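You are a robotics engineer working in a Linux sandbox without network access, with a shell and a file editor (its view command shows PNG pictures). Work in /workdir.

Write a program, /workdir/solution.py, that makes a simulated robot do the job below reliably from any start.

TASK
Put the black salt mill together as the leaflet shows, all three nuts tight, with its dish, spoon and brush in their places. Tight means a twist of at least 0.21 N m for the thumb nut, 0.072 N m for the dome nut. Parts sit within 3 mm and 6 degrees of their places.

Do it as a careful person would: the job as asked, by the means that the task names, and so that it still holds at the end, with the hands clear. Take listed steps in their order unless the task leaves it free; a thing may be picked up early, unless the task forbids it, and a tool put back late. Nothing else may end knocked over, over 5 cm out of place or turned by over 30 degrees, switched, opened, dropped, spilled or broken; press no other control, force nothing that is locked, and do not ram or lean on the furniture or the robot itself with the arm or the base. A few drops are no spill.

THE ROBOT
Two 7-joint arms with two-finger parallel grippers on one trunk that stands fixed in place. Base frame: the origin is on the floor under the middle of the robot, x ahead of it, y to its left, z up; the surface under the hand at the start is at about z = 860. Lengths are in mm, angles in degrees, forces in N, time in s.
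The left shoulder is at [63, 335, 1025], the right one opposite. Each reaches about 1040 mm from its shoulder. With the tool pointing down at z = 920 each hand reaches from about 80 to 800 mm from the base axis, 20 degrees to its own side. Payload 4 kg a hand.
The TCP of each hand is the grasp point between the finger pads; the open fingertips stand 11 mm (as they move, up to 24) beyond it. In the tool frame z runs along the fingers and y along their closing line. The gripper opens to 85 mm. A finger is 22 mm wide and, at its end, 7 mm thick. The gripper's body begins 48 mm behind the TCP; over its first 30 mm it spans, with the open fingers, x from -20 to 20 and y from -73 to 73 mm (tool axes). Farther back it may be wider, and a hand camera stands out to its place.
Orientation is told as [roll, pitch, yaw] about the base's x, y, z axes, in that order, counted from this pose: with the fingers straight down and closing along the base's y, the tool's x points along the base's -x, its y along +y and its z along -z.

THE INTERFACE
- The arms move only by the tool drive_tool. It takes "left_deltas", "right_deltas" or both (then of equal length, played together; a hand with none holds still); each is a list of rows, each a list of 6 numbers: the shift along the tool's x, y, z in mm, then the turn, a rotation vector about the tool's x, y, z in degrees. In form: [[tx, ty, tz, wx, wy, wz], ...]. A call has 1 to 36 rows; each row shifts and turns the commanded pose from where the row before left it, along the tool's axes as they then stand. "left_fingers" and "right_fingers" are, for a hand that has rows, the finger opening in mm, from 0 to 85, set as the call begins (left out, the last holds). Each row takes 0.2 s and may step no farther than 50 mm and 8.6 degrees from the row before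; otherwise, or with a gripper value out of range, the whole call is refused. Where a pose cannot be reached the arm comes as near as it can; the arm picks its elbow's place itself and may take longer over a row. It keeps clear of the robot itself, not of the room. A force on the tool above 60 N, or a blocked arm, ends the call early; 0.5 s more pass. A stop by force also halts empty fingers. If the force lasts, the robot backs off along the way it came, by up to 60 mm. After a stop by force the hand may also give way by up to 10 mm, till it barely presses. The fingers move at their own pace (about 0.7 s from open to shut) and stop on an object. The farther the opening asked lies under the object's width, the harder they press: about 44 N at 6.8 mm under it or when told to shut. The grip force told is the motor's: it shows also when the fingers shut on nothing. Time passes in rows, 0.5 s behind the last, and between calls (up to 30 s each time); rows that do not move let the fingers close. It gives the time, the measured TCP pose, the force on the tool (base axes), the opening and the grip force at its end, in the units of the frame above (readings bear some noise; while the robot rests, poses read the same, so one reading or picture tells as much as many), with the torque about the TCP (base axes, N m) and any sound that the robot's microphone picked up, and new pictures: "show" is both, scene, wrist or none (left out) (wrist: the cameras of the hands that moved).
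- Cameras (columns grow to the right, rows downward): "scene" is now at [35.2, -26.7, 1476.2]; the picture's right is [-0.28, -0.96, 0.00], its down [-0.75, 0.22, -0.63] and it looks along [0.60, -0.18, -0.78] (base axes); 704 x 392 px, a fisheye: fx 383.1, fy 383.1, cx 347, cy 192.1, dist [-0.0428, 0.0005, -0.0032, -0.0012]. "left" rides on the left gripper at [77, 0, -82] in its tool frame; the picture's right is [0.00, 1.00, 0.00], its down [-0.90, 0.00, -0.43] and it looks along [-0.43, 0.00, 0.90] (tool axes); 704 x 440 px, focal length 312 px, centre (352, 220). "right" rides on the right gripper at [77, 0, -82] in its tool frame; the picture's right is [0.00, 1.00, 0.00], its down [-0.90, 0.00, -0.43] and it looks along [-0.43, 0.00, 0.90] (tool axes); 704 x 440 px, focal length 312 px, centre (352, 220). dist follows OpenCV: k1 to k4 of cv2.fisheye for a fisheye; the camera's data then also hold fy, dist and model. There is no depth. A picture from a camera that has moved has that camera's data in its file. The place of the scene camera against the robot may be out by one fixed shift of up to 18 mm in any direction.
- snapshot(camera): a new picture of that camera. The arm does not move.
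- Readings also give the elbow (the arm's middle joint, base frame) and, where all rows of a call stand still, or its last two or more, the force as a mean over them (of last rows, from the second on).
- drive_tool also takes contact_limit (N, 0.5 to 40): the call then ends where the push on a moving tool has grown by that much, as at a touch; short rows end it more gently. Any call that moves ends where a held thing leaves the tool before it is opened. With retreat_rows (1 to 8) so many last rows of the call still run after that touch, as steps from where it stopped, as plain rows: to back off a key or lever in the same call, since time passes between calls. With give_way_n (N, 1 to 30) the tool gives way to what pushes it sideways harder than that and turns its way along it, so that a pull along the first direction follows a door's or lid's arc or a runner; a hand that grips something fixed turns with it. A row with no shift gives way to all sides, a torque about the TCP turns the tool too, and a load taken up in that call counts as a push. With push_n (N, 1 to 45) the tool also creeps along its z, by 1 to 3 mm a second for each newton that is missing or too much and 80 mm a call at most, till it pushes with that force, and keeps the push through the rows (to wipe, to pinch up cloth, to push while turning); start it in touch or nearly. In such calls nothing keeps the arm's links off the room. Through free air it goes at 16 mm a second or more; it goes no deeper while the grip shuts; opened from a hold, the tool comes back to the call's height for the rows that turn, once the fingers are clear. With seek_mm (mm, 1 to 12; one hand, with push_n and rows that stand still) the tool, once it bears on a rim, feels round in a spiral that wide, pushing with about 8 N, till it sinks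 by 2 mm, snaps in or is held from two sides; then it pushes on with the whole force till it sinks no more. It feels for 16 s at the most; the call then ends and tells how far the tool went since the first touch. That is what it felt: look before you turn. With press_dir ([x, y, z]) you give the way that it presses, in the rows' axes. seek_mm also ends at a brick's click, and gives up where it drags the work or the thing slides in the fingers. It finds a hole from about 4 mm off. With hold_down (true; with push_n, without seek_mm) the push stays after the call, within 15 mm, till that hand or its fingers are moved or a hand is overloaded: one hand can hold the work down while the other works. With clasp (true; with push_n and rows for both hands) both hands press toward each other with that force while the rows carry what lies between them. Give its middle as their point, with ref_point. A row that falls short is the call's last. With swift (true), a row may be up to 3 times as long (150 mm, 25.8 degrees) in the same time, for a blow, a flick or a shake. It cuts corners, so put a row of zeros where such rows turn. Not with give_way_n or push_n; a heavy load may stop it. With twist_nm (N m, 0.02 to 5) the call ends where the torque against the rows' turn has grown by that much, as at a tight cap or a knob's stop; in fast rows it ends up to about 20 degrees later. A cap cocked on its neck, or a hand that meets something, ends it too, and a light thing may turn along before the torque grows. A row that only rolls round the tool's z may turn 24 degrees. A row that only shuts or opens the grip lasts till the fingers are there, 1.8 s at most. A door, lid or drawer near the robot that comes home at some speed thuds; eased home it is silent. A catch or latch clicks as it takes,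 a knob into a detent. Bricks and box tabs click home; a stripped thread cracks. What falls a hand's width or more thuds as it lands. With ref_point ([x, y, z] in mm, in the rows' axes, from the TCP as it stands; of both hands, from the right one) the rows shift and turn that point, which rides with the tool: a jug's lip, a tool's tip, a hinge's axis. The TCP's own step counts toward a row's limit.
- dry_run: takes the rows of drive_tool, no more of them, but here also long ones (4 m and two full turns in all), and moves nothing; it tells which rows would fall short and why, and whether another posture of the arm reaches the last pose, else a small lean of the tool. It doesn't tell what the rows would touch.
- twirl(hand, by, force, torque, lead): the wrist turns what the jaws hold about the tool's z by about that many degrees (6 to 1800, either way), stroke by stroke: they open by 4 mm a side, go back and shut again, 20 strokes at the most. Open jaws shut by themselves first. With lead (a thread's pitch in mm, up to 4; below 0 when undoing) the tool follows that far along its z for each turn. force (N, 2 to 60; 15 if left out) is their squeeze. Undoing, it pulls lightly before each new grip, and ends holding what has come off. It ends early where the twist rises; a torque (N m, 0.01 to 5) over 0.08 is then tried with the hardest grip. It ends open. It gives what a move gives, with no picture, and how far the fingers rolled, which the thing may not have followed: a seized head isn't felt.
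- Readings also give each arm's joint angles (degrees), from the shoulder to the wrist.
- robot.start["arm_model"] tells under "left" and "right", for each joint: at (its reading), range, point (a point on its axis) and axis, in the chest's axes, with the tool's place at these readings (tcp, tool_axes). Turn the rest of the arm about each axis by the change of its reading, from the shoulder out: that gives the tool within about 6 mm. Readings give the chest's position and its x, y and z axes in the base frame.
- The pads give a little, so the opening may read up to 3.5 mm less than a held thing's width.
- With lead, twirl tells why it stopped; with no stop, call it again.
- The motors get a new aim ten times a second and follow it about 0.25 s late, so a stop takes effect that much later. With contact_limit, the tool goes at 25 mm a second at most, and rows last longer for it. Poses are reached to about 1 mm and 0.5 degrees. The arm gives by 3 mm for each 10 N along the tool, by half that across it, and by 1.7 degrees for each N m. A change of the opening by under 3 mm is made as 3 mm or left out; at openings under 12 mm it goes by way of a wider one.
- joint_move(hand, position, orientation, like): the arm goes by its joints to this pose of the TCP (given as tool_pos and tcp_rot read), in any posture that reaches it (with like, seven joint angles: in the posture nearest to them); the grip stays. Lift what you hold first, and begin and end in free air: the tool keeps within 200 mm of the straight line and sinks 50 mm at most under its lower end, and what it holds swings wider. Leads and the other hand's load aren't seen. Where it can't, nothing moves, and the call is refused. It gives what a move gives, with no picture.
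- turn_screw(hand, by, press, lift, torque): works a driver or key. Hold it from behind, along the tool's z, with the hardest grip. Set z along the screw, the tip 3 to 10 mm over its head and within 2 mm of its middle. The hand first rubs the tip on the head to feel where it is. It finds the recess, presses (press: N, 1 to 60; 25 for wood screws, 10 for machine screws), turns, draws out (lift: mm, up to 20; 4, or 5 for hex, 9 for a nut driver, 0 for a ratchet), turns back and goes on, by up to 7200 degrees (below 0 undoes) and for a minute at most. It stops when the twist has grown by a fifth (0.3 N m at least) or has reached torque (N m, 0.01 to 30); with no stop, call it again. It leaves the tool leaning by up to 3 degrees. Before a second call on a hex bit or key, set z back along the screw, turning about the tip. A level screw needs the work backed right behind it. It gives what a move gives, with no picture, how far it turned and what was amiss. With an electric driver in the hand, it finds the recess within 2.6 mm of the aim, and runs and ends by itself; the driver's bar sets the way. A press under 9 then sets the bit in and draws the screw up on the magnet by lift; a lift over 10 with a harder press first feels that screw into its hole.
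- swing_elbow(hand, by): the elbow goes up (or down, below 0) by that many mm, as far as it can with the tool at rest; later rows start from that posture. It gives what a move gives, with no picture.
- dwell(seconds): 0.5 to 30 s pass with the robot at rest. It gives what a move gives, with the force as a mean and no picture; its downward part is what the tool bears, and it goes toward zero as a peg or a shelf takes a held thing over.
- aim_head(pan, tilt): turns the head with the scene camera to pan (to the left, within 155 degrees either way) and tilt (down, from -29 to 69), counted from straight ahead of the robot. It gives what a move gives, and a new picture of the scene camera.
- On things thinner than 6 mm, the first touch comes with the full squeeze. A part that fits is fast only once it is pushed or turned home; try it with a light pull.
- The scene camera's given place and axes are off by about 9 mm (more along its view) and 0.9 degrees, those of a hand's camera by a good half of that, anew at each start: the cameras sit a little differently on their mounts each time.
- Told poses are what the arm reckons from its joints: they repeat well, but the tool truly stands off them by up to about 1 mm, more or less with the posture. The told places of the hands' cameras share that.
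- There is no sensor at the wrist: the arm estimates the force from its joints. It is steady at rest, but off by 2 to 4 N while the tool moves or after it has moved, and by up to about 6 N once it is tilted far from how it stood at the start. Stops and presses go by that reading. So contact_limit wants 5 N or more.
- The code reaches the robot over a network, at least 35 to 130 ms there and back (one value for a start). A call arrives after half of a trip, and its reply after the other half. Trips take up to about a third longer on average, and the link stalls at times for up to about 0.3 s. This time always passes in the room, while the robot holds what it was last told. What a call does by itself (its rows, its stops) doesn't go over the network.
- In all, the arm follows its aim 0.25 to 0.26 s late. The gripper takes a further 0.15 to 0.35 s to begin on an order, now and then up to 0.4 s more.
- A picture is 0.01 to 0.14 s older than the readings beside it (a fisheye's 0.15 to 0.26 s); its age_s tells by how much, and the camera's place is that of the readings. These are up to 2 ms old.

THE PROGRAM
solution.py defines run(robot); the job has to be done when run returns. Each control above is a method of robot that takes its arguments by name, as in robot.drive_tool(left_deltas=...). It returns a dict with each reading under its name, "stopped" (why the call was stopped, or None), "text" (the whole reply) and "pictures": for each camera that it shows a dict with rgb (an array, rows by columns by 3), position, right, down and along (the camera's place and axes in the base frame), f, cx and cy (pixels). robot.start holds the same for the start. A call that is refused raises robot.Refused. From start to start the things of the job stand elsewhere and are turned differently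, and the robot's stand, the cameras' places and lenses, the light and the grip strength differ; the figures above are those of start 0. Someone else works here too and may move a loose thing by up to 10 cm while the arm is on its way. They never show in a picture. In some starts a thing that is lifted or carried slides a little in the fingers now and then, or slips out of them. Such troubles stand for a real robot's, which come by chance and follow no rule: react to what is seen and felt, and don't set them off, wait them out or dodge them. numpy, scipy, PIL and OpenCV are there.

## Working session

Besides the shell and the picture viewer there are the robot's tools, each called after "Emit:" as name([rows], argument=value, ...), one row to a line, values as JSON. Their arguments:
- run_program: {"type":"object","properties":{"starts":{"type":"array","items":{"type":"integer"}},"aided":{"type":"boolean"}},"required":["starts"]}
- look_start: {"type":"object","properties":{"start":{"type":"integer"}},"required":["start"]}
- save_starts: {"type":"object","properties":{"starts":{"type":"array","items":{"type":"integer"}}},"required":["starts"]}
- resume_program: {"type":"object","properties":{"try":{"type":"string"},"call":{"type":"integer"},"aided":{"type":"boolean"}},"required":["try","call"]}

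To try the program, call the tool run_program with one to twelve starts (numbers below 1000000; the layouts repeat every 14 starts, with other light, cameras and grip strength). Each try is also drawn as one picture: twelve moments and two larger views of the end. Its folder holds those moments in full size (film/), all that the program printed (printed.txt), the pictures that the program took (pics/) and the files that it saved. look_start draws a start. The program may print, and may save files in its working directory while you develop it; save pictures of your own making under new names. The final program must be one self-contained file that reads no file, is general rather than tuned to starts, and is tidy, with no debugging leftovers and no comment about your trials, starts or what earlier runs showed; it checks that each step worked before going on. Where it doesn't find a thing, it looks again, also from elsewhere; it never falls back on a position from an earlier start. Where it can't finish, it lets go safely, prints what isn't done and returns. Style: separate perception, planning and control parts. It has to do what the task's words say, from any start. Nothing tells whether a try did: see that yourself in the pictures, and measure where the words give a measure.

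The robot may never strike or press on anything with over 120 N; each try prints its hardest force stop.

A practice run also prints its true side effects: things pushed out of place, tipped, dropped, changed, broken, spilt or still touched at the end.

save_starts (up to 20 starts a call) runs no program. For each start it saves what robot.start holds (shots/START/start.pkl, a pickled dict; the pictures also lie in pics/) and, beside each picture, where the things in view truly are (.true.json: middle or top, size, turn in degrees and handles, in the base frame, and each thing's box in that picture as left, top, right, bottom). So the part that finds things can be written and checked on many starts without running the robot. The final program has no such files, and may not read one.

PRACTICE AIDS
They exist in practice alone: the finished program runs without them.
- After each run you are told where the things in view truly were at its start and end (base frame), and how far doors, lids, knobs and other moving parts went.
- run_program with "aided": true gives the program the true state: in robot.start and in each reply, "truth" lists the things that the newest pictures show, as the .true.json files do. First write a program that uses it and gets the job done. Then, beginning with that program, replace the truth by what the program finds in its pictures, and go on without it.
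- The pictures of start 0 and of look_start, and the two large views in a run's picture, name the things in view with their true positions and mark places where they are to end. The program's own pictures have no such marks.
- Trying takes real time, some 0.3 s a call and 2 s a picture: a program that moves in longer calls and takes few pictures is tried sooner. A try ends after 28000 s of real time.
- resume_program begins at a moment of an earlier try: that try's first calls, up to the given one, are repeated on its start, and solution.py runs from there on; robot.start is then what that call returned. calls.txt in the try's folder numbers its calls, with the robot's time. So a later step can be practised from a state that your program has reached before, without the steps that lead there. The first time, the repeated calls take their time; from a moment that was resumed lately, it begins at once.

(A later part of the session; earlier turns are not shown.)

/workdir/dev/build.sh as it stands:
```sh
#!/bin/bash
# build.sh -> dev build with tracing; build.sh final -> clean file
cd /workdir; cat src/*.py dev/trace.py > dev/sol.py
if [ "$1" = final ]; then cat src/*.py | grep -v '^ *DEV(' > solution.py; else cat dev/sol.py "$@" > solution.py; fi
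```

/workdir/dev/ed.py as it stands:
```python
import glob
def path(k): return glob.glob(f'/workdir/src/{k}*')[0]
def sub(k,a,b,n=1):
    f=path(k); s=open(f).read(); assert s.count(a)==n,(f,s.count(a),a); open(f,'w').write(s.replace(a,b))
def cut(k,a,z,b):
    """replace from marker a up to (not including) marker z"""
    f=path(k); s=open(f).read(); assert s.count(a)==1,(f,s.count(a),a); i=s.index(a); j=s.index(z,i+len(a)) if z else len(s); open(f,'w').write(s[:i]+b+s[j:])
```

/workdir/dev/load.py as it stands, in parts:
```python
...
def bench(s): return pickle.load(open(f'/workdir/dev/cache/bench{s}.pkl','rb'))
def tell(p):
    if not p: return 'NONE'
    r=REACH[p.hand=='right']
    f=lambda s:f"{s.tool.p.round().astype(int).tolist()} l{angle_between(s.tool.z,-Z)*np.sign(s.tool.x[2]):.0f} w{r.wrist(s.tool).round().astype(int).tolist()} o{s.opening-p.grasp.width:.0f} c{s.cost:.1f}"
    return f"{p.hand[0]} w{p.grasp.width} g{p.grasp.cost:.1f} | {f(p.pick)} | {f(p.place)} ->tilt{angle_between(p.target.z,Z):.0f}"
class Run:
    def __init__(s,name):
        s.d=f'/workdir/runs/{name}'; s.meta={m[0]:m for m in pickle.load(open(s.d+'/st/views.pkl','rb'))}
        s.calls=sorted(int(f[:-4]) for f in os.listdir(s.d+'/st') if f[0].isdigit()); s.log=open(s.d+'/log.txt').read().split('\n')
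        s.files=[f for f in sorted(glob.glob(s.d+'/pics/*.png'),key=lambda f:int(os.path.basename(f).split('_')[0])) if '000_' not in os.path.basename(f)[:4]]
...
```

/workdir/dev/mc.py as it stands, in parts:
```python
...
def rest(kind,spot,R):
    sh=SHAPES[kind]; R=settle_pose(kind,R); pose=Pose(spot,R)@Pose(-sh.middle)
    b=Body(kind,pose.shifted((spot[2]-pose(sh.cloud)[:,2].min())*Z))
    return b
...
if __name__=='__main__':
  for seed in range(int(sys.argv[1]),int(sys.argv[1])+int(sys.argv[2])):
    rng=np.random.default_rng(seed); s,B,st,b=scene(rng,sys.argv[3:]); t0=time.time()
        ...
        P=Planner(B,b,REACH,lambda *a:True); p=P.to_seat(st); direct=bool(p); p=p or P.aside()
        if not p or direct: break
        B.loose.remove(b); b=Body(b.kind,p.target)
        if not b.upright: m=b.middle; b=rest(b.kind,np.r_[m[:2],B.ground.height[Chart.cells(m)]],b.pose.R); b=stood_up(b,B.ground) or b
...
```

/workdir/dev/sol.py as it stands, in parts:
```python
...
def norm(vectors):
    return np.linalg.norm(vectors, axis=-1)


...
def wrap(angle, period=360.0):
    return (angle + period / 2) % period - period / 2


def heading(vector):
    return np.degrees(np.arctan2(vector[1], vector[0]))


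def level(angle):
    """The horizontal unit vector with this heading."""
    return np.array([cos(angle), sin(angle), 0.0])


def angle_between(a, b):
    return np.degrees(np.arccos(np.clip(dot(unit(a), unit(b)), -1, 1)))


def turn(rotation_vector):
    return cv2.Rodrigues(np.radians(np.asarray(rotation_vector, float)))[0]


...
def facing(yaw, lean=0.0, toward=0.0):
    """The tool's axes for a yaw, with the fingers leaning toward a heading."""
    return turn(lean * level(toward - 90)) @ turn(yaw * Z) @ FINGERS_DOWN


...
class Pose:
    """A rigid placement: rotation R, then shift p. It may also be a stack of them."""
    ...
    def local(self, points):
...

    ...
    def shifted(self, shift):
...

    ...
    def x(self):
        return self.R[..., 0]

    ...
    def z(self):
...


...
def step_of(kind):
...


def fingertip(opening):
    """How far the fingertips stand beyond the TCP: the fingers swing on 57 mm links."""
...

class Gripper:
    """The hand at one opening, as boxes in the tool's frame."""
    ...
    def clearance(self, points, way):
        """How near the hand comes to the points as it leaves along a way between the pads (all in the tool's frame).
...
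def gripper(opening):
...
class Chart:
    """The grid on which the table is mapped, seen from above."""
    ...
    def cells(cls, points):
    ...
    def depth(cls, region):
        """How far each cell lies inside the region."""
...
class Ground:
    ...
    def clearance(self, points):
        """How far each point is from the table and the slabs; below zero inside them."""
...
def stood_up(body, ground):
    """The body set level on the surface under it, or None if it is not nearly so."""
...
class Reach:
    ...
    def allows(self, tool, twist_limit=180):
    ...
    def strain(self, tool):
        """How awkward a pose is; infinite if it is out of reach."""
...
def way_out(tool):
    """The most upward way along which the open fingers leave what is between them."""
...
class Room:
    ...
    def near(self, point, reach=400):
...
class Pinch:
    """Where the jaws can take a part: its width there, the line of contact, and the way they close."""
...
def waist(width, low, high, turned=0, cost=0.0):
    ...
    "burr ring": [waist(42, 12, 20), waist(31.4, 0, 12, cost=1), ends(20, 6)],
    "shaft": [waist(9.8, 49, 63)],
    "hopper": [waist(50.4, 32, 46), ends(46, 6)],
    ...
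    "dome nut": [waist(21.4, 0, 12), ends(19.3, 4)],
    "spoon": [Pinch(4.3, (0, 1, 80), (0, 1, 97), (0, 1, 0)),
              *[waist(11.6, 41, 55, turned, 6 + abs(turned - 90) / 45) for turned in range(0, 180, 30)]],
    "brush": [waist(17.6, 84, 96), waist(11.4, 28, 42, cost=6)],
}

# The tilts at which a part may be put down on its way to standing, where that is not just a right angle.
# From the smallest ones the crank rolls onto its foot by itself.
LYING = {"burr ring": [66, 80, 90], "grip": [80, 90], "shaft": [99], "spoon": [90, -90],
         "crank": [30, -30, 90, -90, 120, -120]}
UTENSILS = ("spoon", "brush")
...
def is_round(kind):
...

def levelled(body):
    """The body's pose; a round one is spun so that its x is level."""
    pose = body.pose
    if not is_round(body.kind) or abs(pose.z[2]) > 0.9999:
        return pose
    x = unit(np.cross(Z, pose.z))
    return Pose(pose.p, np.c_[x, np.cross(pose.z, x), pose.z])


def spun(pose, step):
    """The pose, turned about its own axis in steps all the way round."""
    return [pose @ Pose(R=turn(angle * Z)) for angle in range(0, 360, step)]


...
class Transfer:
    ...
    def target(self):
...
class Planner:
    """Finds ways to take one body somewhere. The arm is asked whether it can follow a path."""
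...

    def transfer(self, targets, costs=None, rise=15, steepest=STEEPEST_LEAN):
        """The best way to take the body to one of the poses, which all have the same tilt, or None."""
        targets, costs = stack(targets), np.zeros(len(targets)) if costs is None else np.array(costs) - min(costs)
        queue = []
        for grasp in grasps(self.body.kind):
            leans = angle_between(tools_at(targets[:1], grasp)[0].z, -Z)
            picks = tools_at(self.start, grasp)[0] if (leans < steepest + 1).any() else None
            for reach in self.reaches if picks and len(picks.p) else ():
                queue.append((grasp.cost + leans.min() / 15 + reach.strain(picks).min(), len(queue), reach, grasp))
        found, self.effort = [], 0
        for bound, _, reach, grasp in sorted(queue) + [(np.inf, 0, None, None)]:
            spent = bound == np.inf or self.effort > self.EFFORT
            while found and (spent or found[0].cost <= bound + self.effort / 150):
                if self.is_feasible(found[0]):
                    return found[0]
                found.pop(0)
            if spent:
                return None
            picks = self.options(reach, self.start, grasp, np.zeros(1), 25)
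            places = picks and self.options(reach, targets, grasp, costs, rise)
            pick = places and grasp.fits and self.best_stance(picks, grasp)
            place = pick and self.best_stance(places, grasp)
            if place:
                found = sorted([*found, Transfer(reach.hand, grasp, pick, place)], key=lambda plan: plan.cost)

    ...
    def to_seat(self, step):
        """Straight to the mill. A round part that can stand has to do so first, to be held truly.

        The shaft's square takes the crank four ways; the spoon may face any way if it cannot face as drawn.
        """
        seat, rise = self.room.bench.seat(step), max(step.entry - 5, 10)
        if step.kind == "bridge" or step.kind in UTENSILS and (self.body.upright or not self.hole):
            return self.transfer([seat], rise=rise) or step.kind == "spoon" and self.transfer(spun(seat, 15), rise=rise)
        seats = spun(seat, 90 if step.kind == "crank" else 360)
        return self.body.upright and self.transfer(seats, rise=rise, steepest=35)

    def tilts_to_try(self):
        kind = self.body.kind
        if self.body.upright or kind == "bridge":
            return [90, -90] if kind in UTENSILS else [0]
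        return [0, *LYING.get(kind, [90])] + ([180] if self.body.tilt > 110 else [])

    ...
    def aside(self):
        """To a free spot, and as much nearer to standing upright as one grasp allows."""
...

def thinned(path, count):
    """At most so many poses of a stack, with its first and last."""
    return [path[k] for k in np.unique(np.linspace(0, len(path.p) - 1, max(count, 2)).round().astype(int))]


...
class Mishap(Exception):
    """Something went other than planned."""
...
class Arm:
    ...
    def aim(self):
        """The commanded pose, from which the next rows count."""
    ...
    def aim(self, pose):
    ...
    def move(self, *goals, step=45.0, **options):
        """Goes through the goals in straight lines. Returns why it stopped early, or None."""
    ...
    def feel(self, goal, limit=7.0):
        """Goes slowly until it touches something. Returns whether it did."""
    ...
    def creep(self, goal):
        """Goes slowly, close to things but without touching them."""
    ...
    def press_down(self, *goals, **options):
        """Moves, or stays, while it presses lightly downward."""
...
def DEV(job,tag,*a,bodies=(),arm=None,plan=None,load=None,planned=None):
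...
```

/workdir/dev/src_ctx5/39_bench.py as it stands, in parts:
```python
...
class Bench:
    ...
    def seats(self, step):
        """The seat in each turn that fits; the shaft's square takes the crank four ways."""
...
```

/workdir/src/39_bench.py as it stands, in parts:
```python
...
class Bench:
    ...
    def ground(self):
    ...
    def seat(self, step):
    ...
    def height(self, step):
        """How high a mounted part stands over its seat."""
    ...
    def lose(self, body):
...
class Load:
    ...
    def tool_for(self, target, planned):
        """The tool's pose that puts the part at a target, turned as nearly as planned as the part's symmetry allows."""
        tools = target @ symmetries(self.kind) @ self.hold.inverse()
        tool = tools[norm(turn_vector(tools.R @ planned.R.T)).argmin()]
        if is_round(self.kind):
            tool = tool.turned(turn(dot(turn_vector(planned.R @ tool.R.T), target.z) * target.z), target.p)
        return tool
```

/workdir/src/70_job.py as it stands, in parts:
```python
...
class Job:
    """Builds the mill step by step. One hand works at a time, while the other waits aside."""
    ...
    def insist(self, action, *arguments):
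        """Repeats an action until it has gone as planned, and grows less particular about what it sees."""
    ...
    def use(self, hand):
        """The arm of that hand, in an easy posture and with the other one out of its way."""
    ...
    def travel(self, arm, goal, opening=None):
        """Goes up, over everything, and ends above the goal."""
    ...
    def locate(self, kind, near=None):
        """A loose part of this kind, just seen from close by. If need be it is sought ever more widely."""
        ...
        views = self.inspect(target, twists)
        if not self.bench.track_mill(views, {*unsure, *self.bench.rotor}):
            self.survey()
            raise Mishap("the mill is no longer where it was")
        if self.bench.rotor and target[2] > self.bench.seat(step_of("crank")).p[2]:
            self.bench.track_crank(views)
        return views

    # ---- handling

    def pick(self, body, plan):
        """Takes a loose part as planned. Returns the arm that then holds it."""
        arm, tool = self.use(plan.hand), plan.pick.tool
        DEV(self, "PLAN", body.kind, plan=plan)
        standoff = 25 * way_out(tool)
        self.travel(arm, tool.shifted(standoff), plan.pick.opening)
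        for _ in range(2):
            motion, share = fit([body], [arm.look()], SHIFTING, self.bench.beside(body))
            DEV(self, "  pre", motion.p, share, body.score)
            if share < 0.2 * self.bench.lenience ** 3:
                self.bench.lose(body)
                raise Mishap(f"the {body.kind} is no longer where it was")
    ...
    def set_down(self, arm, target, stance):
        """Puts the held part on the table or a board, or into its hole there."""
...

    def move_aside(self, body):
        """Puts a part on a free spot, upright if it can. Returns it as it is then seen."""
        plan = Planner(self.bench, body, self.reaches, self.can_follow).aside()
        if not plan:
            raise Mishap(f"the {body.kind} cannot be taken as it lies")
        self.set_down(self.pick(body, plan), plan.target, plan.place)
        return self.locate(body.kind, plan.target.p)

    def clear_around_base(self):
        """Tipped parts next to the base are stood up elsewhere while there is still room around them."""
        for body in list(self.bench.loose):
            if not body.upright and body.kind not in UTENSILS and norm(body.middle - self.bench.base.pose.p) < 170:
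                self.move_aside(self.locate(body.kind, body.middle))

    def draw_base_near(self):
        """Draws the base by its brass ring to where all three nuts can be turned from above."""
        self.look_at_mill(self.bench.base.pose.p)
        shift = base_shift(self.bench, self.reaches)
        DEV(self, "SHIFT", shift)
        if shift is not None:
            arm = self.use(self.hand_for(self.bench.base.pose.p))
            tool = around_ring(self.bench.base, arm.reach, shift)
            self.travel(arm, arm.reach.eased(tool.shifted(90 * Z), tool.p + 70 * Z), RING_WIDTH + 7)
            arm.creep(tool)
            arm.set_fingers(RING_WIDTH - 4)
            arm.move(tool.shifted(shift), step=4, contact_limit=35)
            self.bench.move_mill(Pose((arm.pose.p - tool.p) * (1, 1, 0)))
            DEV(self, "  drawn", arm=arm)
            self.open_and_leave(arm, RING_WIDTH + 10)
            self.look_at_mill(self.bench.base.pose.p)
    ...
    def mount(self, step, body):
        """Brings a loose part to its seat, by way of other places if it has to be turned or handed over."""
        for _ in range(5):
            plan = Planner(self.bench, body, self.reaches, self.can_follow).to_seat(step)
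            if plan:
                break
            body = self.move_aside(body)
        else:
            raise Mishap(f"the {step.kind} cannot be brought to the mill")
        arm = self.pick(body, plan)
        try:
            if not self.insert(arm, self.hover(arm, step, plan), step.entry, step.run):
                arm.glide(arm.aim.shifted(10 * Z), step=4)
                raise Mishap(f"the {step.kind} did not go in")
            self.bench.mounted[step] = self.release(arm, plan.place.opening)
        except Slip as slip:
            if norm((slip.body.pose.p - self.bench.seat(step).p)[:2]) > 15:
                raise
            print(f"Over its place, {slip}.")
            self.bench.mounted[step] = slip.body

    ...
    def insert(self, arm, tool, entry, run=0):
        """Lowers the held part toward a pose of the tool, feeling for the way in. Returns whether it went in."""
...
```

View /workdir/dev/m.png

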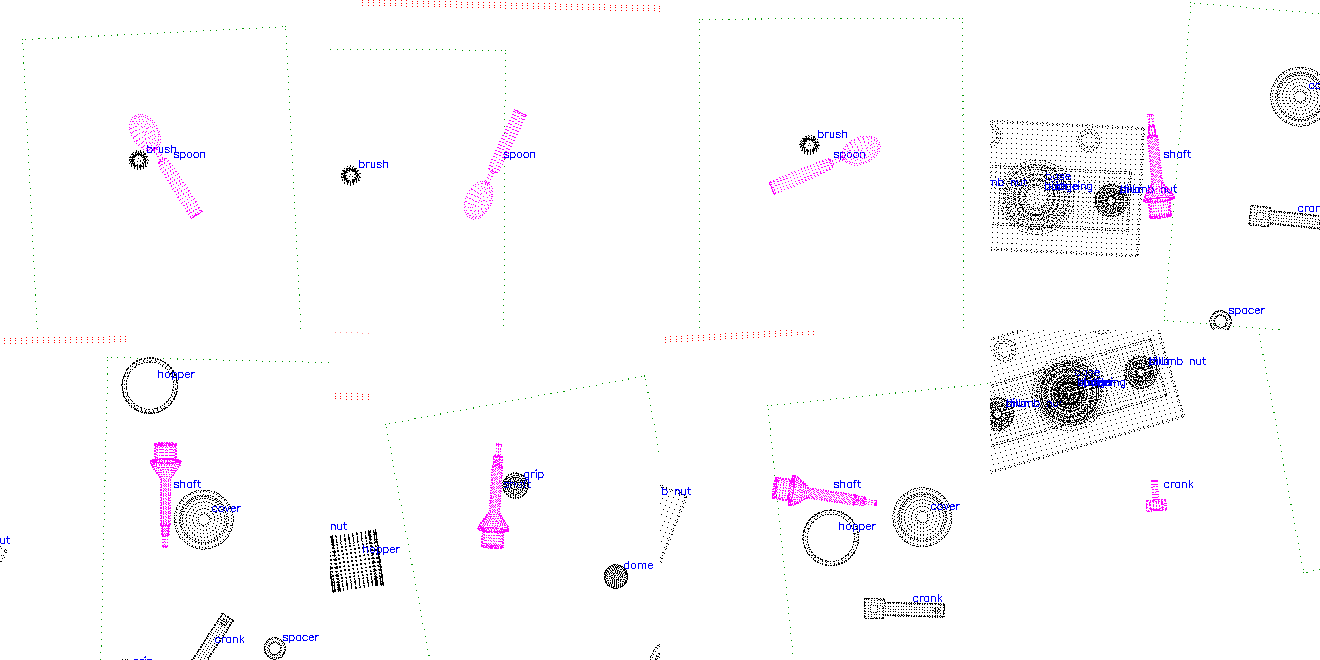

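```bash
cd /workdir/dev; export OMP_NUM_THREADS=1 OPENBLAS_NUM_THREADS=1; cat > /tmp/e.py <<'E'
import sys; sys.path.insert(0,'/workdir/dev')
from ed import *
cut('44','    "spoon": [Pinch','}\n\n# The tilts','''    "spoon": [Pinch(4.3, (0, 1, 80), (0, 1, 97), (0, 1, 0)),
              *[waist(11.4, low, low + 14, turned, 10 - low / 10) for low in (41, 23, 5) for turned in (0, 45, 90, 135)]],
    "brush": [waist(17.6, 84, 96), *[waist(11.4, low, low + 14, cost=10 - low / 10) for low in (41, 23, 5)]],
''')
sub('44','"shaft": [waist(9.8, 49, 63)],','"shaft": [waist(9.8, 49, 63), waist(9.8, 34, 48, cost=4), waist(27.8, 12, 22, cost=14)],')
cut('44','def levelled(body','def spun(','''def levelled(body):
    """The body's pose, spun about its axis as far as the fingers do not care, so that they can close on it level."""
    pose, period = body.pose, 45 if body.kind == "spoon" else 180 * is_round(body.kind)
    if not period or abs(pose.z[2]) > 0.9999:
        return pose
    return pose @ Pose(R=turn(wrap(heading(np.cross(Z, pose.z) @ pose.R), period) * Z))


''')
sub('39','''        if is_round(self.kind):
''','''        if is_round(self.kind) or self.kind == "spoon":
''')
E
python /tmp/e.py; ./build.sh; grep -n -A6 "def wrap" ../src/10*;  (timeout 550 python mc.py 0 30 spoon > /tmp/a.txt 2>&1 &  timeout 550 python mc.py 100 70 shaft > /tmp/b.txt 2>&1; wait); cat /tmp/a.txt; grep -E "FAIL|w28|>.*>.*>" /tmp/b.txt
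```

```text
31:def wrap(angle, period=360.0):
32-    return (angle + period / 2) % period - period / 2
33-
34-
35-def heading(vector):
36-    return np.degrees(np.arctan2(vector[1], vector[0]))
37-
ok   0 L11 spoon at[520, 37, 880] mill[-70, 64, 19] t92: w11c33>t0/0 D2 19s
ok   1 L6 spoon at[620, 310, 884] mill[-418, 8, 23] t92: w11c8>t90/92 w11c9>t90/92 w11c31>t0/0 D7 40s
ok   2 L11 spoon at[570, 137, 888] mill[-71, 177, 28] t86: w4c11>t0/0 D3 16s
ok   3 L11 spoon at[604, 221, 884] mill[-80, 266, 23] t92: w11c12>t90/92 w11c28>t0/0 D2 26s
ok   4 L10 spoon at[691, 191, 884] mill[-125, 237, 23] t92: w11c10>t90/92 w11c30>t0/0 D28 42s
ok   5 L9 spoon at[519, 88, 866] mill[-78, 125, 5] t92: w11c29>t0/0 D3 18s
ok   6 L6 spoon at[525, 170, 884] mill[-265, -63, 23] t92: w11c27>t0/0 D4 17s
ok   7 L13 spoon at[683, 213, 884] mill[-223, -16, 23] t92: w11c27>t0/0 D7 18s
ok   8 L10 spoon at[660, 177, 884] mill[-138, 206, 23] t92: w11c11>t90/92 w11c30>t0/0 D28 41s
ok   9 L5 spoon at[560, 236, 884] mill[-129, -237, 22] t92: w11c31>t0/0 D7 19s
ok   10 L10 spoon at[611, 280, 884] mill[-244, 247, 23] t92: w11c11>t90/92 w11c31>t0/0 D2 26s
ok   11 L1 spoon at[574, 139, 884] mill[157, -35, 23] t92: w11c11>t90/92 w11c35>t0/0 D5 29s
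ok   12 L8 spoon at[609, 369, 887] mill[-68, -312, 27] t86: w4c10>t0/0 D4 17s
ok   13 L12 spoon at[573, 336, 888] mill[20, -244, 28] t86: w11c18>t0/0 D3 16s
ok   14 L2 spoon at[701, 37, 865] mill[-40, -130, 4] t92: w11c30>t0/0 D7 19s
ok   15 L13 spoon at[689, 337, 884] mill[-334, -72, 23] t92: w11c27>t0/0 D7 19s
ok   16 L7 spoon at[598, 159, 884] mill[218, 130, 23] t92: w11c27>t0/0 D3 18s
ok   17 L10 spoon at[558, 287, 884] mill[-287, 215, 23] t92: w11c27>t0/0 D2 18s
ok   18 L12 spoon at[568, 434, 884] mill[36, -341, 23] t92: w11c14>t90/92 w11c32>t0/0 D26 39s
ok   19 L8 spoon at[624, 276, 883] mill[-76, -218, 22] t92: w11c32>t0/0 D3 17s
ok   20 L12 spoon at[651, 268, 884] mill[-65, -184, 23] t92: w11c29>t0/0 D27 29s
ok   21 L4 spoon at[522, 328, 883] mill[-237, -11, 23] t92: w11c11>t90/92 w11c28>t0/0 D2 25s
ok   114 L2 shaft at[681, -377, 887] mill[-264, 220, 28] t98: w28c27>t0/0 D2 4s
ok   116 L3 shaft at[687, -158, 887] mill[129, 69, 27] t98: w28c35>t0/0 D2 5s
FAIL 121 L3 shaft at[653, -134, 869] mill[107, 34, 8] t98: NONE 7s
ok   130 L10 shaft at[727, -389, 888] mill[302, -158, 28] t98: w28c29>t0/0 D2 4s
ok   139 L6 shaft at[623, -167, 870] mill[52, 88, 9] t99: w28c35>t0/0 D2 4s
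ok   149 L4 shaft at[643, -159, 887] mill[245, 128, 27] t99: w28c31>t0/0 D2 5s
```

```bash
cd /workdir/dev; export OMP_NUM_THREADS=1 OPENBLAS_NUM_THREADS=1; cat > /tmp/e.py <<'E'
import sys; sys.path.insert(0,'/workdir/dev')
from ed import *
sub('44',', waist(27.8, 12, 22, cost=14)]',']')
cut('44','        seat, rise = self.room.bench.seat(step)','    def tilts_to_try','''        seats = spun(self.room.bench.seat(step), {"crank": 90, "spoon": 15}.get(step.kind, 360))
        costs = [12 * (step.kind == "spoon" and seat is not seats[0]) for seat in seats]
        rise = max(step.entry - 5, 10)
        if step.kind == "bridge" or step.kind in UTENSILS and (self.body.upright or not self.hole):
            return self.transfer(seats, costs, rise)
        return self.transfer(seats, costs, rise, steepest=35) if self.body.upright else None

''')
sub('44','def transfer(self, targets, costs=None, rise','def transfer(self, targets, costs, rise')
sub('44','np.zeros(len(targets)) if costs is None else np.array(costs) - min(costs)','np.array(costs) - min(costs)')
sub('44','''

def thinned(''','''
    def way_into_open(self):
        """The straight shift that takes the body farthest from what is around it."""
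        cloud, around = self.body.cloud, self.room.near(self.body.middle)
        obstacles = cKDTree(around[around[:, 2] > cloud[:, 2].min() + 3])
        on_table = Chart.depth(self.room.bench.top)
        best, most = None, -np.inf
        for angle in range(0, 360, 10):
            for length in range(8, 90, 4):
                points = cloud + length * level(angle)
                gaps = np.minimum(obstacles.query(points)[0], 45)
                if min(gaps.min() - 1, self.room.ground.clearance(points).min() + 3) < 0:
                    break
                room = gaps.mean() + min(on_table[Chart.cells(points)].min(), 60) - abs(length - 40) / 10
                best, most = (length * level(angle), room) if room > most else (best, most)
        return best

    def touch(self, shift):
        """A hand, and the pose in which its shut fingers bear on the body and can drag it by a shift; or None."""
        cloud, hand = self.body.cloud, gripper(0)
        top = cloud[np.argmax(cloud[:, 2] - 0.2 * norm(cloud - self.body.middle))]
        turns = np.array([facing(yaw, lean) for yaw in range(0, 360, 15) for lean in range(-50, 51, 10)])
        tools = Pose(top - fingertip(0) * turns[..., 2], turns)
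        tools = tools.shifted(Gripper.HALF_PAD * np.clip(6 * tools.x[:, 2:], -0.8, 0.8) * tools.x)
        around = np.vstack([self.room.near(top) - share * shift for share in (0, 0.5, 1)])
        strains = np.array([np.maximum(reach.strain(tools.shifted(25 * Z)), reach.strain(tools.shifted(shift)))
                            for reach in self.reaches])
        for side, k in sorted(np.argwhere(np.isfinite(strains)), key=lambda pair: strains[tuple(pair)]):
            if hand.clearance(tools[k].local(around), way_out(tools[k]) @ tools[k].R)[0] > 1:
                return self.reaches[side].hand, tools[k]
        return None


def thinned(''')
cut('70','    def move_aside(self','    def clear_around_base','''    def move_aside(self, body):
        """Puts a part on a free spot, upright if it can. Returns it as it is then seen."""
        plan = self.planner(body).aside()
        if not plan:
            return self.drag_out(body)
        self.set_down(self.pick(body, plan), plan.target, plan.place)
        return self.locate(body.kind, plan.target.p)

    def drag_out(self, body):
        """Drags a part that cannot be gripped into the open, under the fingertips. Returns it as it is then seen."""
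        planner = self.planner(body)
        shift = planner.way_into_open()
        touch = shift is not None and planner.touch(shift)
        if not touch:
            raise Mishap(f"the {body.kind} cannot be taken as it lies")
        arm, tool = self.use(touch[0]), touch[1]
        DEV(self, "DRAG", shift, tool.p, tool.z, bodies=[body])
        self.travel(arm, tool.shifted(25 * Z), 0)
        arm.creep(tool.shifted(10 * Z))
        arm.feel(tool.shifted(-4 * Z), 5)
        DEV(self, "  touch", arm.pose.p - tool.p, arm=arm)
        arm.press_down(arm.aim.shifted(shift), step=4)
        DEV(self, "  dragged", arm.pose.p - tool.p, arm=arm)
        arm.move(arm.aim.shifted(30 * Z), step=6)
        body.pose = body.pose.shifted(shift)
        self.bench.lose(body)
        return self.locate(body.kind, body.middle)

''')
sub('70','Planner(self.bench, body, self.reaches, self.can_follow).to_seat','self.planner(body).to_seat')
sub('70','''    # ---- handling

''','''    # ---- handling

    def planner(self, body):
        return Planner(self.bench, body, self.reaches, self.can_follow)

''')
E
python /tmp/e.py; ./build.sh; grep -n -A4 "def facing" ../src/10*; python - <<'E'
s=open('/workdir/dev/mc.py').read()
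s=s.replace("""        if not p or direct: break
""","""        if not p:
            sh=P.way_into_open(); t=sh is not None and P.touch(sh)
            if t:
                B.loose.remove(b); m=b.middle+sh; b=rest(b.kind,np.r_[m[:2],B.ground.height[Chart.cells(m)]],b.pose.R); b=stood_up(b,B.ground) or b; B.loose.insert(0,b)
                out+=f" DRAG{sh[:2].round()}l{angle_between(t[1].z,-Z):.0f}"; continue
            out+=f' shift{sh}'
        if not p or direct: break
""")
s=s.replace("for seed in range(int(sys.argv[1]),int(sys.argv[1])+int(sys.argv[2])):","for seed in eval(sys.argv[1]) if ',' in sys.argv[1] else range(int(sys.argv[1]),int(sys.argv[1])+int(sys.argv[2])):")
open('/workdir/dev/mc.py','w').write(s)
E
(python mc.py 1003,1036,1081,1095,1159,1377 0 ; python mc.py 121,132 0 shaft; python mc.py 23, 0 spoon brush ) > /tmp/a.txt 2>&1 & (python mc.py 5,8,107,108 0 crank; python mc.py 4, 0 spoon) > /tmp/b.txt 2>&1; wait; cat /tmp/a.txt /tmp/b.txt
```

```text
64:def facing(yaw, lean=0.0, toward=0.0):
65-    """The tool's axes for a yaw, with the fingers leaning toward a heading."""
66-    return turn(lean * level(toward - 90)) @ turn(yaw * Z) @ FINGERS_DOWN
67-
68-
FAIL 1003 L4 bridge at[669, 410, 905] mill[-325, 133, 45] t90: DRAG[40.  0.]l10 DRAG[20. 35.]l10 shiftNone NONE 13s
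FAIL 1036 L5 thumb nut at[575, 7, 883] mill[-45, -23, 21] t180: shift[-8.34 47.27  0.  ] NONE 4s
FAIL 1081 L8 shaft at[522, 55, 884] mill[40, -3, 23] t98: shift[-14.59  82.72   0.  ] NONE 8s
ok   1095 L0 shaft at[676, -357, 888] mill[266, -18, 27] t98: DRAG[ 0. 40.]l0 w10c4>t99/98 w10c15>t0/0 D2 10s
FAIL 1159 L5 dome nut at[499, -90, 886] mill[65, 32, 25] t90: shift[-26.   -45.03   0.  ] NONE 5s
ok   1377 L9 shaft at[614, -264, 888] mill[142, -166, 27] t98: DRAG[39.  7.]l0 w10c15>t0/0 D2 11s
ok   121 L3 shaft at[653, -134, 869] mill[107, 34, 8] t98: DRAG[28.  0.]l0 DRAG[24. -4.]l0 w10c6>t99/98 w10c17>t0/0 D2 15s
ok   132 L11 shaft at[664, -284, 888] mill[205, -155, 27] t99: w10c26>t0/0 D2 3s
ok   23 L0 brush at[648, -12, 882] mill[-74, 52, 21] t88: w11c24>t90/88 w18c12>t0/0 D5 17s
ok   5 L9 crank at[483, -102, 867] mill[-41, -65, 6] t164: DRAG[-14. -38.]l0 w73c30>t120/90 w73c19>t30/0 D4 26s
ok   8 L10 crank at[569, -82, 883] mill[-25, -45, 22] t90: DRAG[-31. -26.]l40 w73c21>t30/0 D19 22s
FAIL 107 L1 crank at[626, -18, 883] mill[-7, -49, 22] t90: shift[40.  0.  0.] NONE 15s
FAIL 108 L0 crank at[526, -176, 896] mill[50, -111, 35] t90: DRAG[ 7. 39.]l0 DRAG[-14.  38.]l0 DRAG[-14.  38.]l0 DRAG[-7. 39.]l0 DRAG[-26. -31.]l0 NONE 102s
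ok   4 L10 spoon at[691, 191, 884] mill[-125, 237, 23] t92: w11c10>t90/92 w11c30>t0/0 D14 30s
```

```bash
cd /workdir/dev; export OMP_NUM_THREADS=1 OPENBLAS_NUM_THREADS=1; cat > /tmp/e.py <<'E'
import sys; sys.path.insert(0,'/workdir/dev')
from ed import *
cut('44','    def way_into_open(self)','def thinned(','''    def ways_into_open(self):
        """Straight, free shifts of the body; those come first that take it farthest from what is around it."""
        cloud, around = self.body.cloud, self.room.near(self.body.middle)
        obstacles = cKDTree(around[around[:, 2] > cloud[:, 2].min() + 3])
        on_table, ways = Chart.depth(self.room.bench.top), []
        for angle in range(0, 360, 15):
            for length in range(6, 80, 6):
                points = cloud + length * level(angle)
                gaps = np.minimum(obstacles.query(points)[0], 45)
                if gaps.min() < 1 or self.room.ground.clearance(points).min() < -3:
                    break
                cost = abs(length - 48) / 10 - gaps.mean() - min(on_table[Chart.cells(points)].min(), 60)
                ways.append((cost, length * level(angle)))
        return [shift for _, shift in sorted(ways, key=lambda way: way[0])]

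    def drag(self):
        """A hand, the pose in which its shut fingertips bear on the body, and a shift into the open; or None."""
        cloud, hand = self.body.cloud, gripper(0)
        top = cloud[np.argmax(cloud[:, 2] - 0.2 * norm(cloud - self.body.middle))]
        turns = np.array([facing(yaw) @ turn(lean * Y) for yaw in range(0, 360, 15) for lean in range(-60, 61, 10)])
        tools = Pose(top - fingertip(0) * turns[..., 2], turns)
        tools = tools.shifted(np.clip(60 * tools.x[:, 2:], -9, 9) * tools.x)
        around = self.room.near(top)

        def is_free(tool):
            points = tool.local(around)
            return min(hand.clearance(points, -Z)[0], hand.clearance(points + 40 * Z, way_out(tool) @ tool.R)[0]) > 1

        poses = [(max(reach.strain(tool), reach.strain(tool.shifted(-40 * tool.z))), reach, tool)
                 for reach in self.reaches for tool in tools]
        poses = [pose for pose in sorted(poses, key=lambda pose: pose[0]) if pose[0] < np.inf and is_free(pose[2])]
        for shift, (_, reach, tool) in itertools.product(self.ways_into_open()[:40], poses[:20]):
            if reach.allows(tool.shifted(shift)) and is_free(tool.shifted(shift / 2)) and is_free(tool.shifted(shift)):
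                return reach.hand, tool, shift
        return None


''')
cut('70','        planner = self.planner(body)\n        shift =','        body.pose = body.pose.shifted(shift)','''        plan = self.planner(body).drag()
        if not plan:
            raise Mishap(f"the {body.kind} cannot be taken as it lies")
        hand, tool, shift = plan
        DEV(self, "DRAG", shift, tool.p, tool.z, bodies=[body])
        arm, back = self.use(hand), -40 * tool.z
        self.travel(arm, tool.shifted(back), 0)
        arm.creep(tool.shifted(back + 4 * Z))
        arm.feel(tool.shifted(4 * Z))
        arm.press_down()
        DEV(self, "  touch", arm.pose.p - tool.p, arm=arm)
        arm.press_down(arm.aim.shifted(shift), step=4)
        DEV(self, "  dragged", arm.pose.p - tool.p, arm=arm)
        arm.move(arm.aim.shifted(5 * Z), arm.aim.shifted(back + 5 * Z), step=6)
''')
E
python /tmp/e.py; ./build.sh; python - <<'E'
s=open('/workdir/dev/mc.py').read()
s=s.replace("sh=P.way_into_open(); t=sh is not None and P.touch(sh)","t=P.drag(); sh=t and t[2]")
open('/workdir/dev/mc.py','w').write(s)
E
(python mc.py 1036,1081,1159,1377 0 ; python mc.py 121, 0 shaft ) > /tmp/a.txt 2>&1 & (python mc.py 8,107 0 crank) > /tmp/b.txt 2>&1; wait; cat /tmp/a.txt /tmp/b.txt; sed -n 68,117p ../src/10*
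```

```text
ok   1036 L5 thumb nut at[575, 7, 883] mill[-45, -23, 21] t180: DRAG[ 0. 48.]l60 w30c19>t90/90 w30c14>t0/0 D3 8s
ok   1081 L8 shaft at[522, 55, 884] mill[40, -3, 23] t98: DRAG[ 0. 78.]l50 w10c3>t99/98 w10c16>t0/0 D2 16s
ok   1159 L5 dome nut at[499, -90, 886] mill[65, 32, 25] t90: DRAG[-24. -42.]l40 w21c38>t90/90 w21c18>t0/0 D4 13s
ok   1377 L9 shaft at[614, -264, 888] mill[142, -166, 27] t98: DRAG[48.  0.]l0 w10c15>t0/0 D2 12s
ok   121 L3 shaft at[653, -134, 869] mill[107, 34, 8] t98: DRAG[30.  0.]l0 DRAG[12. -3.]l0 w10c5>t99/98 w10c17>t0/0 D2 15s
ok   8 L10 crank at[569, -82, 883] mill[-25, -45, 22] t90: DRAG[-24. -42.]l40 w73c20>t30/0 D5 23s
FAIL 107 L1 crank at[626, -18, 883] mill[-7, -49, 22] t90: shiftNone NONE 16s

def grid(*axes):
    return np.stack(np.meshgrid(*axes, indexing="ij"), -1).reshape(-1, len(axes)).astype(float)


class Pose:
    """A rigid placement: rotation R, then shift p. It may also be a stack of them."""

    def __init__(self, p=(0, 0, 0), R=None):
        self.p = np.array(p, float)
        self.R = np.eye(3) if R is None else R

    def __matmul__(self, other):
        return Pose((self.R @ other.p[..., None])[..., 0] + self.p, self.R @ other.R)

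    def __getitem__(self, index):
        return Pose(self.p[index], self.R[index])

    def __call__(self, points):
        return np.asarray(points) @ self.R.swapaxes(-1, -2) + (self.p if self.p.ndim == 1 else self.p[:, None])

    def local(self, points):
        return (np.asarray(points) - self.p) @ self.R

    def inverse(self):
        return Pose(-self.p @ self.R, self.R.T)

    def shifted(self, shift):
        return Pose(self.p + shift, self.R)

    def turned(self, R, about):
        return Pose(R @ (self.p - about) + about, R @ self.R)

    @property
    def x(self):
        return self.R[..., 0]

    @property
    def y(self):
        return self.R[..., 1]

    @property
    def z(self):
        return self.R[..., 2]


def stack(poses):
    return Pose([pose.p for pose in poses], np.array([pose.R for pose in poses]))
```

```bash
cd /workdir/dev; cat > x5.py <<'E'

def _test(self):
    self.insist(self.survey)
    self.insist(self.draw_base_near)
    def lay(kind): self.move_aside(self.locate(kind))
    def drag(b): self.drag_out(self.locate(b.kind,b.middle))
    for b in [b for b in self.bench.loose if not b.upright or b.kind=='spacer'][:3]:
        if b.kind=='crank':
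            for _ in range(3):
                if not next(x for x in self.bench.loose if x.kind=='crank').upright: self.insist(lay,'crank')
        else:
            with suppress(Mishap): drag(b)
    for kind in UTENSILS:
        self.insist(lay,kind); self.insist(self.complete,step_of(kind))
Job.run=_test
E
./build.sh dev/x5.py
```

```text
(no output)
```

Emit:
run_program(starts=[22,24,21], aided=true)

```text
start 22: the program ran to its end; ended at 750 s after 530 calls; force stops 0; side effects: none; picture: runs/018_start22/film.png
truly, at the start (base frame, mm): mill base middle [608.0, 45.0, 908.0], turned -176.0 degrees; small glass dish middle [581.0, 297.0, 895.0], turned -168.0 degrees; wooden pillar middle [485.0, 305.0, 904.0], turned -21.0 degrees; wooden pillar middle [546.0, 404.0, 904.0], turned -131.0 degrees; wooden bridge middle [702.0, 300.0, 884.0], turned -92.0 degrees; burr ring middle [648.0, -160.0, 888.0], turned -86.0 degrees; burr shaft middle [679.0, -282.0, 913.0], turned -88.0 degrees; glass hopper middle [470.0, -214.0, 901.0], turned 84.0 degrees; hopper cover middle [541.0, -149.0, 886.0], turned -77.0 degrees; spacer ring middle [721.0, -204.0, 883.0], turned -59.0 degrees; iron crank middle [543.0, -298.0, 892.0], turned 154.0 degrees; wooden grip middle [533.0, -243.0, 894.0], turned -179.0 degrees; salt spoon middle [615.0, 472.0, 917.0], turned -90.0 degrees; burr brush middle [615.0, 407.0, 913.0], turned -90.0 degrees; thumb nut middle [505.0, 542.0, 867.0], turned -165.0 degrees; thumb nut middle [429.0, 306.0, 874.0], turned 155.0 degrees
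truly, at the end (base frame, mm): 
Not done: dish, pillar, pillar, bridge, thumb nut, thumb nut, burr ring, shaft, hopper, cover, spacer, crank, grip, dome nut.

start 24: the program ran to its end; ended at 631 s after 453 calls; force stops 0; side effects: none; picture: runs/018_start24/film.png
truly, at the start (base frame, mm): mill base middle [624.0, -59.0, 908.0], turned -44.0 degrees; small glass dish middle [623.0, 146.0, 895.0], turned 108.0 degrees; wooden pillar middle [511.0, 204.0, 904.0], turned 107.0 degrees; wooden pillar middle [481.0, 285.0, 904.0], turned -98.0 degrees; wooden bridge middle [722.0, 258.0, 884.0], turned -89.0 degrees; burr ring middle [794.0, -255.0, 888.0], turned 13.0 degrees; burr shaft middle [765.0, -424.0, 913.0], turned -96.0 degrees; glass hopper middle [693.0, -344.0, 901.0], turned -94.0 degrees; hopper cover middle [770.0, -349.0, 886.0], turned 100.0 degrees; spacer ring middle [585.0, -380.0, 883.0], turned -169.0 degrees; iron crank middle [502.0, -310.0, 868.0], turned 93.0 degrees; wooden grip middle [581.0, -419.0, 894.0], turned -26.0 degrees; salt spoon middle [642.0, 341.0, 917.0], turned -89.0 degrees; burr brush middle [644.0, 276.0, 913.0], turned -89.0 degrees; thumb nut middle [659.0, 221.0, 885.0], turned -148.0 degrees; thumb nut middle [486.0, 347.0, 885.0], turned -36.0 degrees
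truly, at the end (base frame, mm): mill base middle [624.0, -59.0, 908.0], turned -44.0 degrees; small glass dish middle [623.0, 146.0, 895.0], turned 108.0 degrees; wooden pillar middle [511.0, 204.0, 904.0], turned 107.0 degrees; wooden pillar middle [481.0, 285.0, 904.0], turned -98.0 degrees; wooden bridge middle [722.0, 258.0, 884.0], turned -89.0 degrees; burr ring middle [794.0, -255.0, 888.0], turned 13.0 degrees; burr shaft middle [765.0, -424.0, 913.0], turned -96.0 degrees; glass hopper middle [693.0, -344.0, 901.0], turned -94.0 degrees; hopper cover middle [770.0, -349.0, 886.0], turned 100.0 degrees; iron crank middle [601.0, -312.0, 892.0], turned 173.0 degrees; wooden grip middle [581.0, -419.0, 894.0], turned -26.0 degrees; salt spoon middle [622.0, 4.0, 927.0], turned -179.0 degrees; burr brush middle [688.0, -58.0, 924.0], turned 176.0 degrees; thumb nut middle [659.0, 221.0, 885.0], turned -148.0 degrees; thumb nut middle [486.0, 347.0, 885.0], turned -36.0 degrees; mill burr board middle [678.0, -344.0, 869.0], turned -96.0 degrees
Not done: dish, pillar, pillar, bridge, thumb nut, thumb nut, burr ring, shaft, hopper, cover, spacer, crank, grip, dome nut.

start 21: the program ran to its end; ended at 763 s after 520 calls; force stops 0; side effects: none; picture: runs/018_start21/film.png
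truly, at the start (base frame, mm): mill base middle [565.0, -88.0, 908.0], turned 54.0 degrees; small glass dish middle [554.0, 107.0, 895.0], turned -98.0 degrees; wooden pillar middle [431.0, 317.0, 904.0], turned 112.0 degrees; wooden pillar middle [682.0, 53.0, 871.0], turned 174.0 degrees; wooden bridge middle [683.0, 205.0, 884.0], turned -90.0 degrees; burr ring middle [714.0, -314.0, 888.0], turned 32.0 degrees; burr shaft middle [605.0, -581.0, 870.0], turned -7.0 degrees; glass hopper middle [486.0, -268.0, 901.0], turned -140.0 degrees; hopper cover middle [596.0, -367.0, 886.0], turned -95.0 degrees; iron crank middle [756.0, -424.0, 885.0], turned 137.0 degrees; wooden grip middle [659.0, -205.0, 876.0], turned 70.0 degrees; salt spoon middle [605.0, 290.0, 917.0], turned -90.0 degrees; burr brush middle [605.0, 225.0, 913.0], turned -90.0 degrees; thumb nut middle [557.0, 272.0, 885.0], turned -153.0 degrees; thumb nut middle [560.0, 217.0, 885.0], turned 90.0 degrees; dome nut middle [647.0, -429.0, 888.0], turned -36.0 degrees
truly, at the end (base frame, mm): mill base middle [565.0, -88.0, 908.0], turned 54.0 degrees; small glass dish middle [554.0, 107.0, 895.0], turned -98.0 degrees; wooden pillar middle [431.0, 317.0, 904.0], turned 112.0 degrees; wooden pillar middle [685.0, 41.0, 871.0], turned 173.0 degrees; wooden bridge middle [683.0, 205.0, 884.0], turned -90.0 degrees; burr ring middle [714.0, -314.0, 888.0], turned 32.0 degrees; burr shaft middle [605.0, -581.0, 870.0], turned -7.0 degrees; glass hopper middle [486.0, -268.0, 901.0], turned -140.0 degrees; hopper cover middle [596.0, -367.0, 886.0], turned -95.0 degrees; iron crank middle [671.0, -365.0, 892.0], turned 132.0 degrees; wooden grip middle [704.0, -205.0, 876.0], turned 69.0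 degrees; salt spoon middle [501.0, -97.0, 927.0], turned 54.0 degrees; burr brush middle [555.0, -25.0, 924.0], turned -82.0 degrees; thumb nut middle [557.0, 272.0, 885.0], turned -153.0 degrees; thumb nut middle [560.0, 217.0, 885.0], turned 90.0 degrees; dome nut middle [647.0, -429.0, 888.0], turned -36.0 degrees
Not done: dish, pillar, pillar, bridge, thumb nut, thumb nut, burr ring, shaft, hopper, cover, spacer, crank, grip, dome nut.
```

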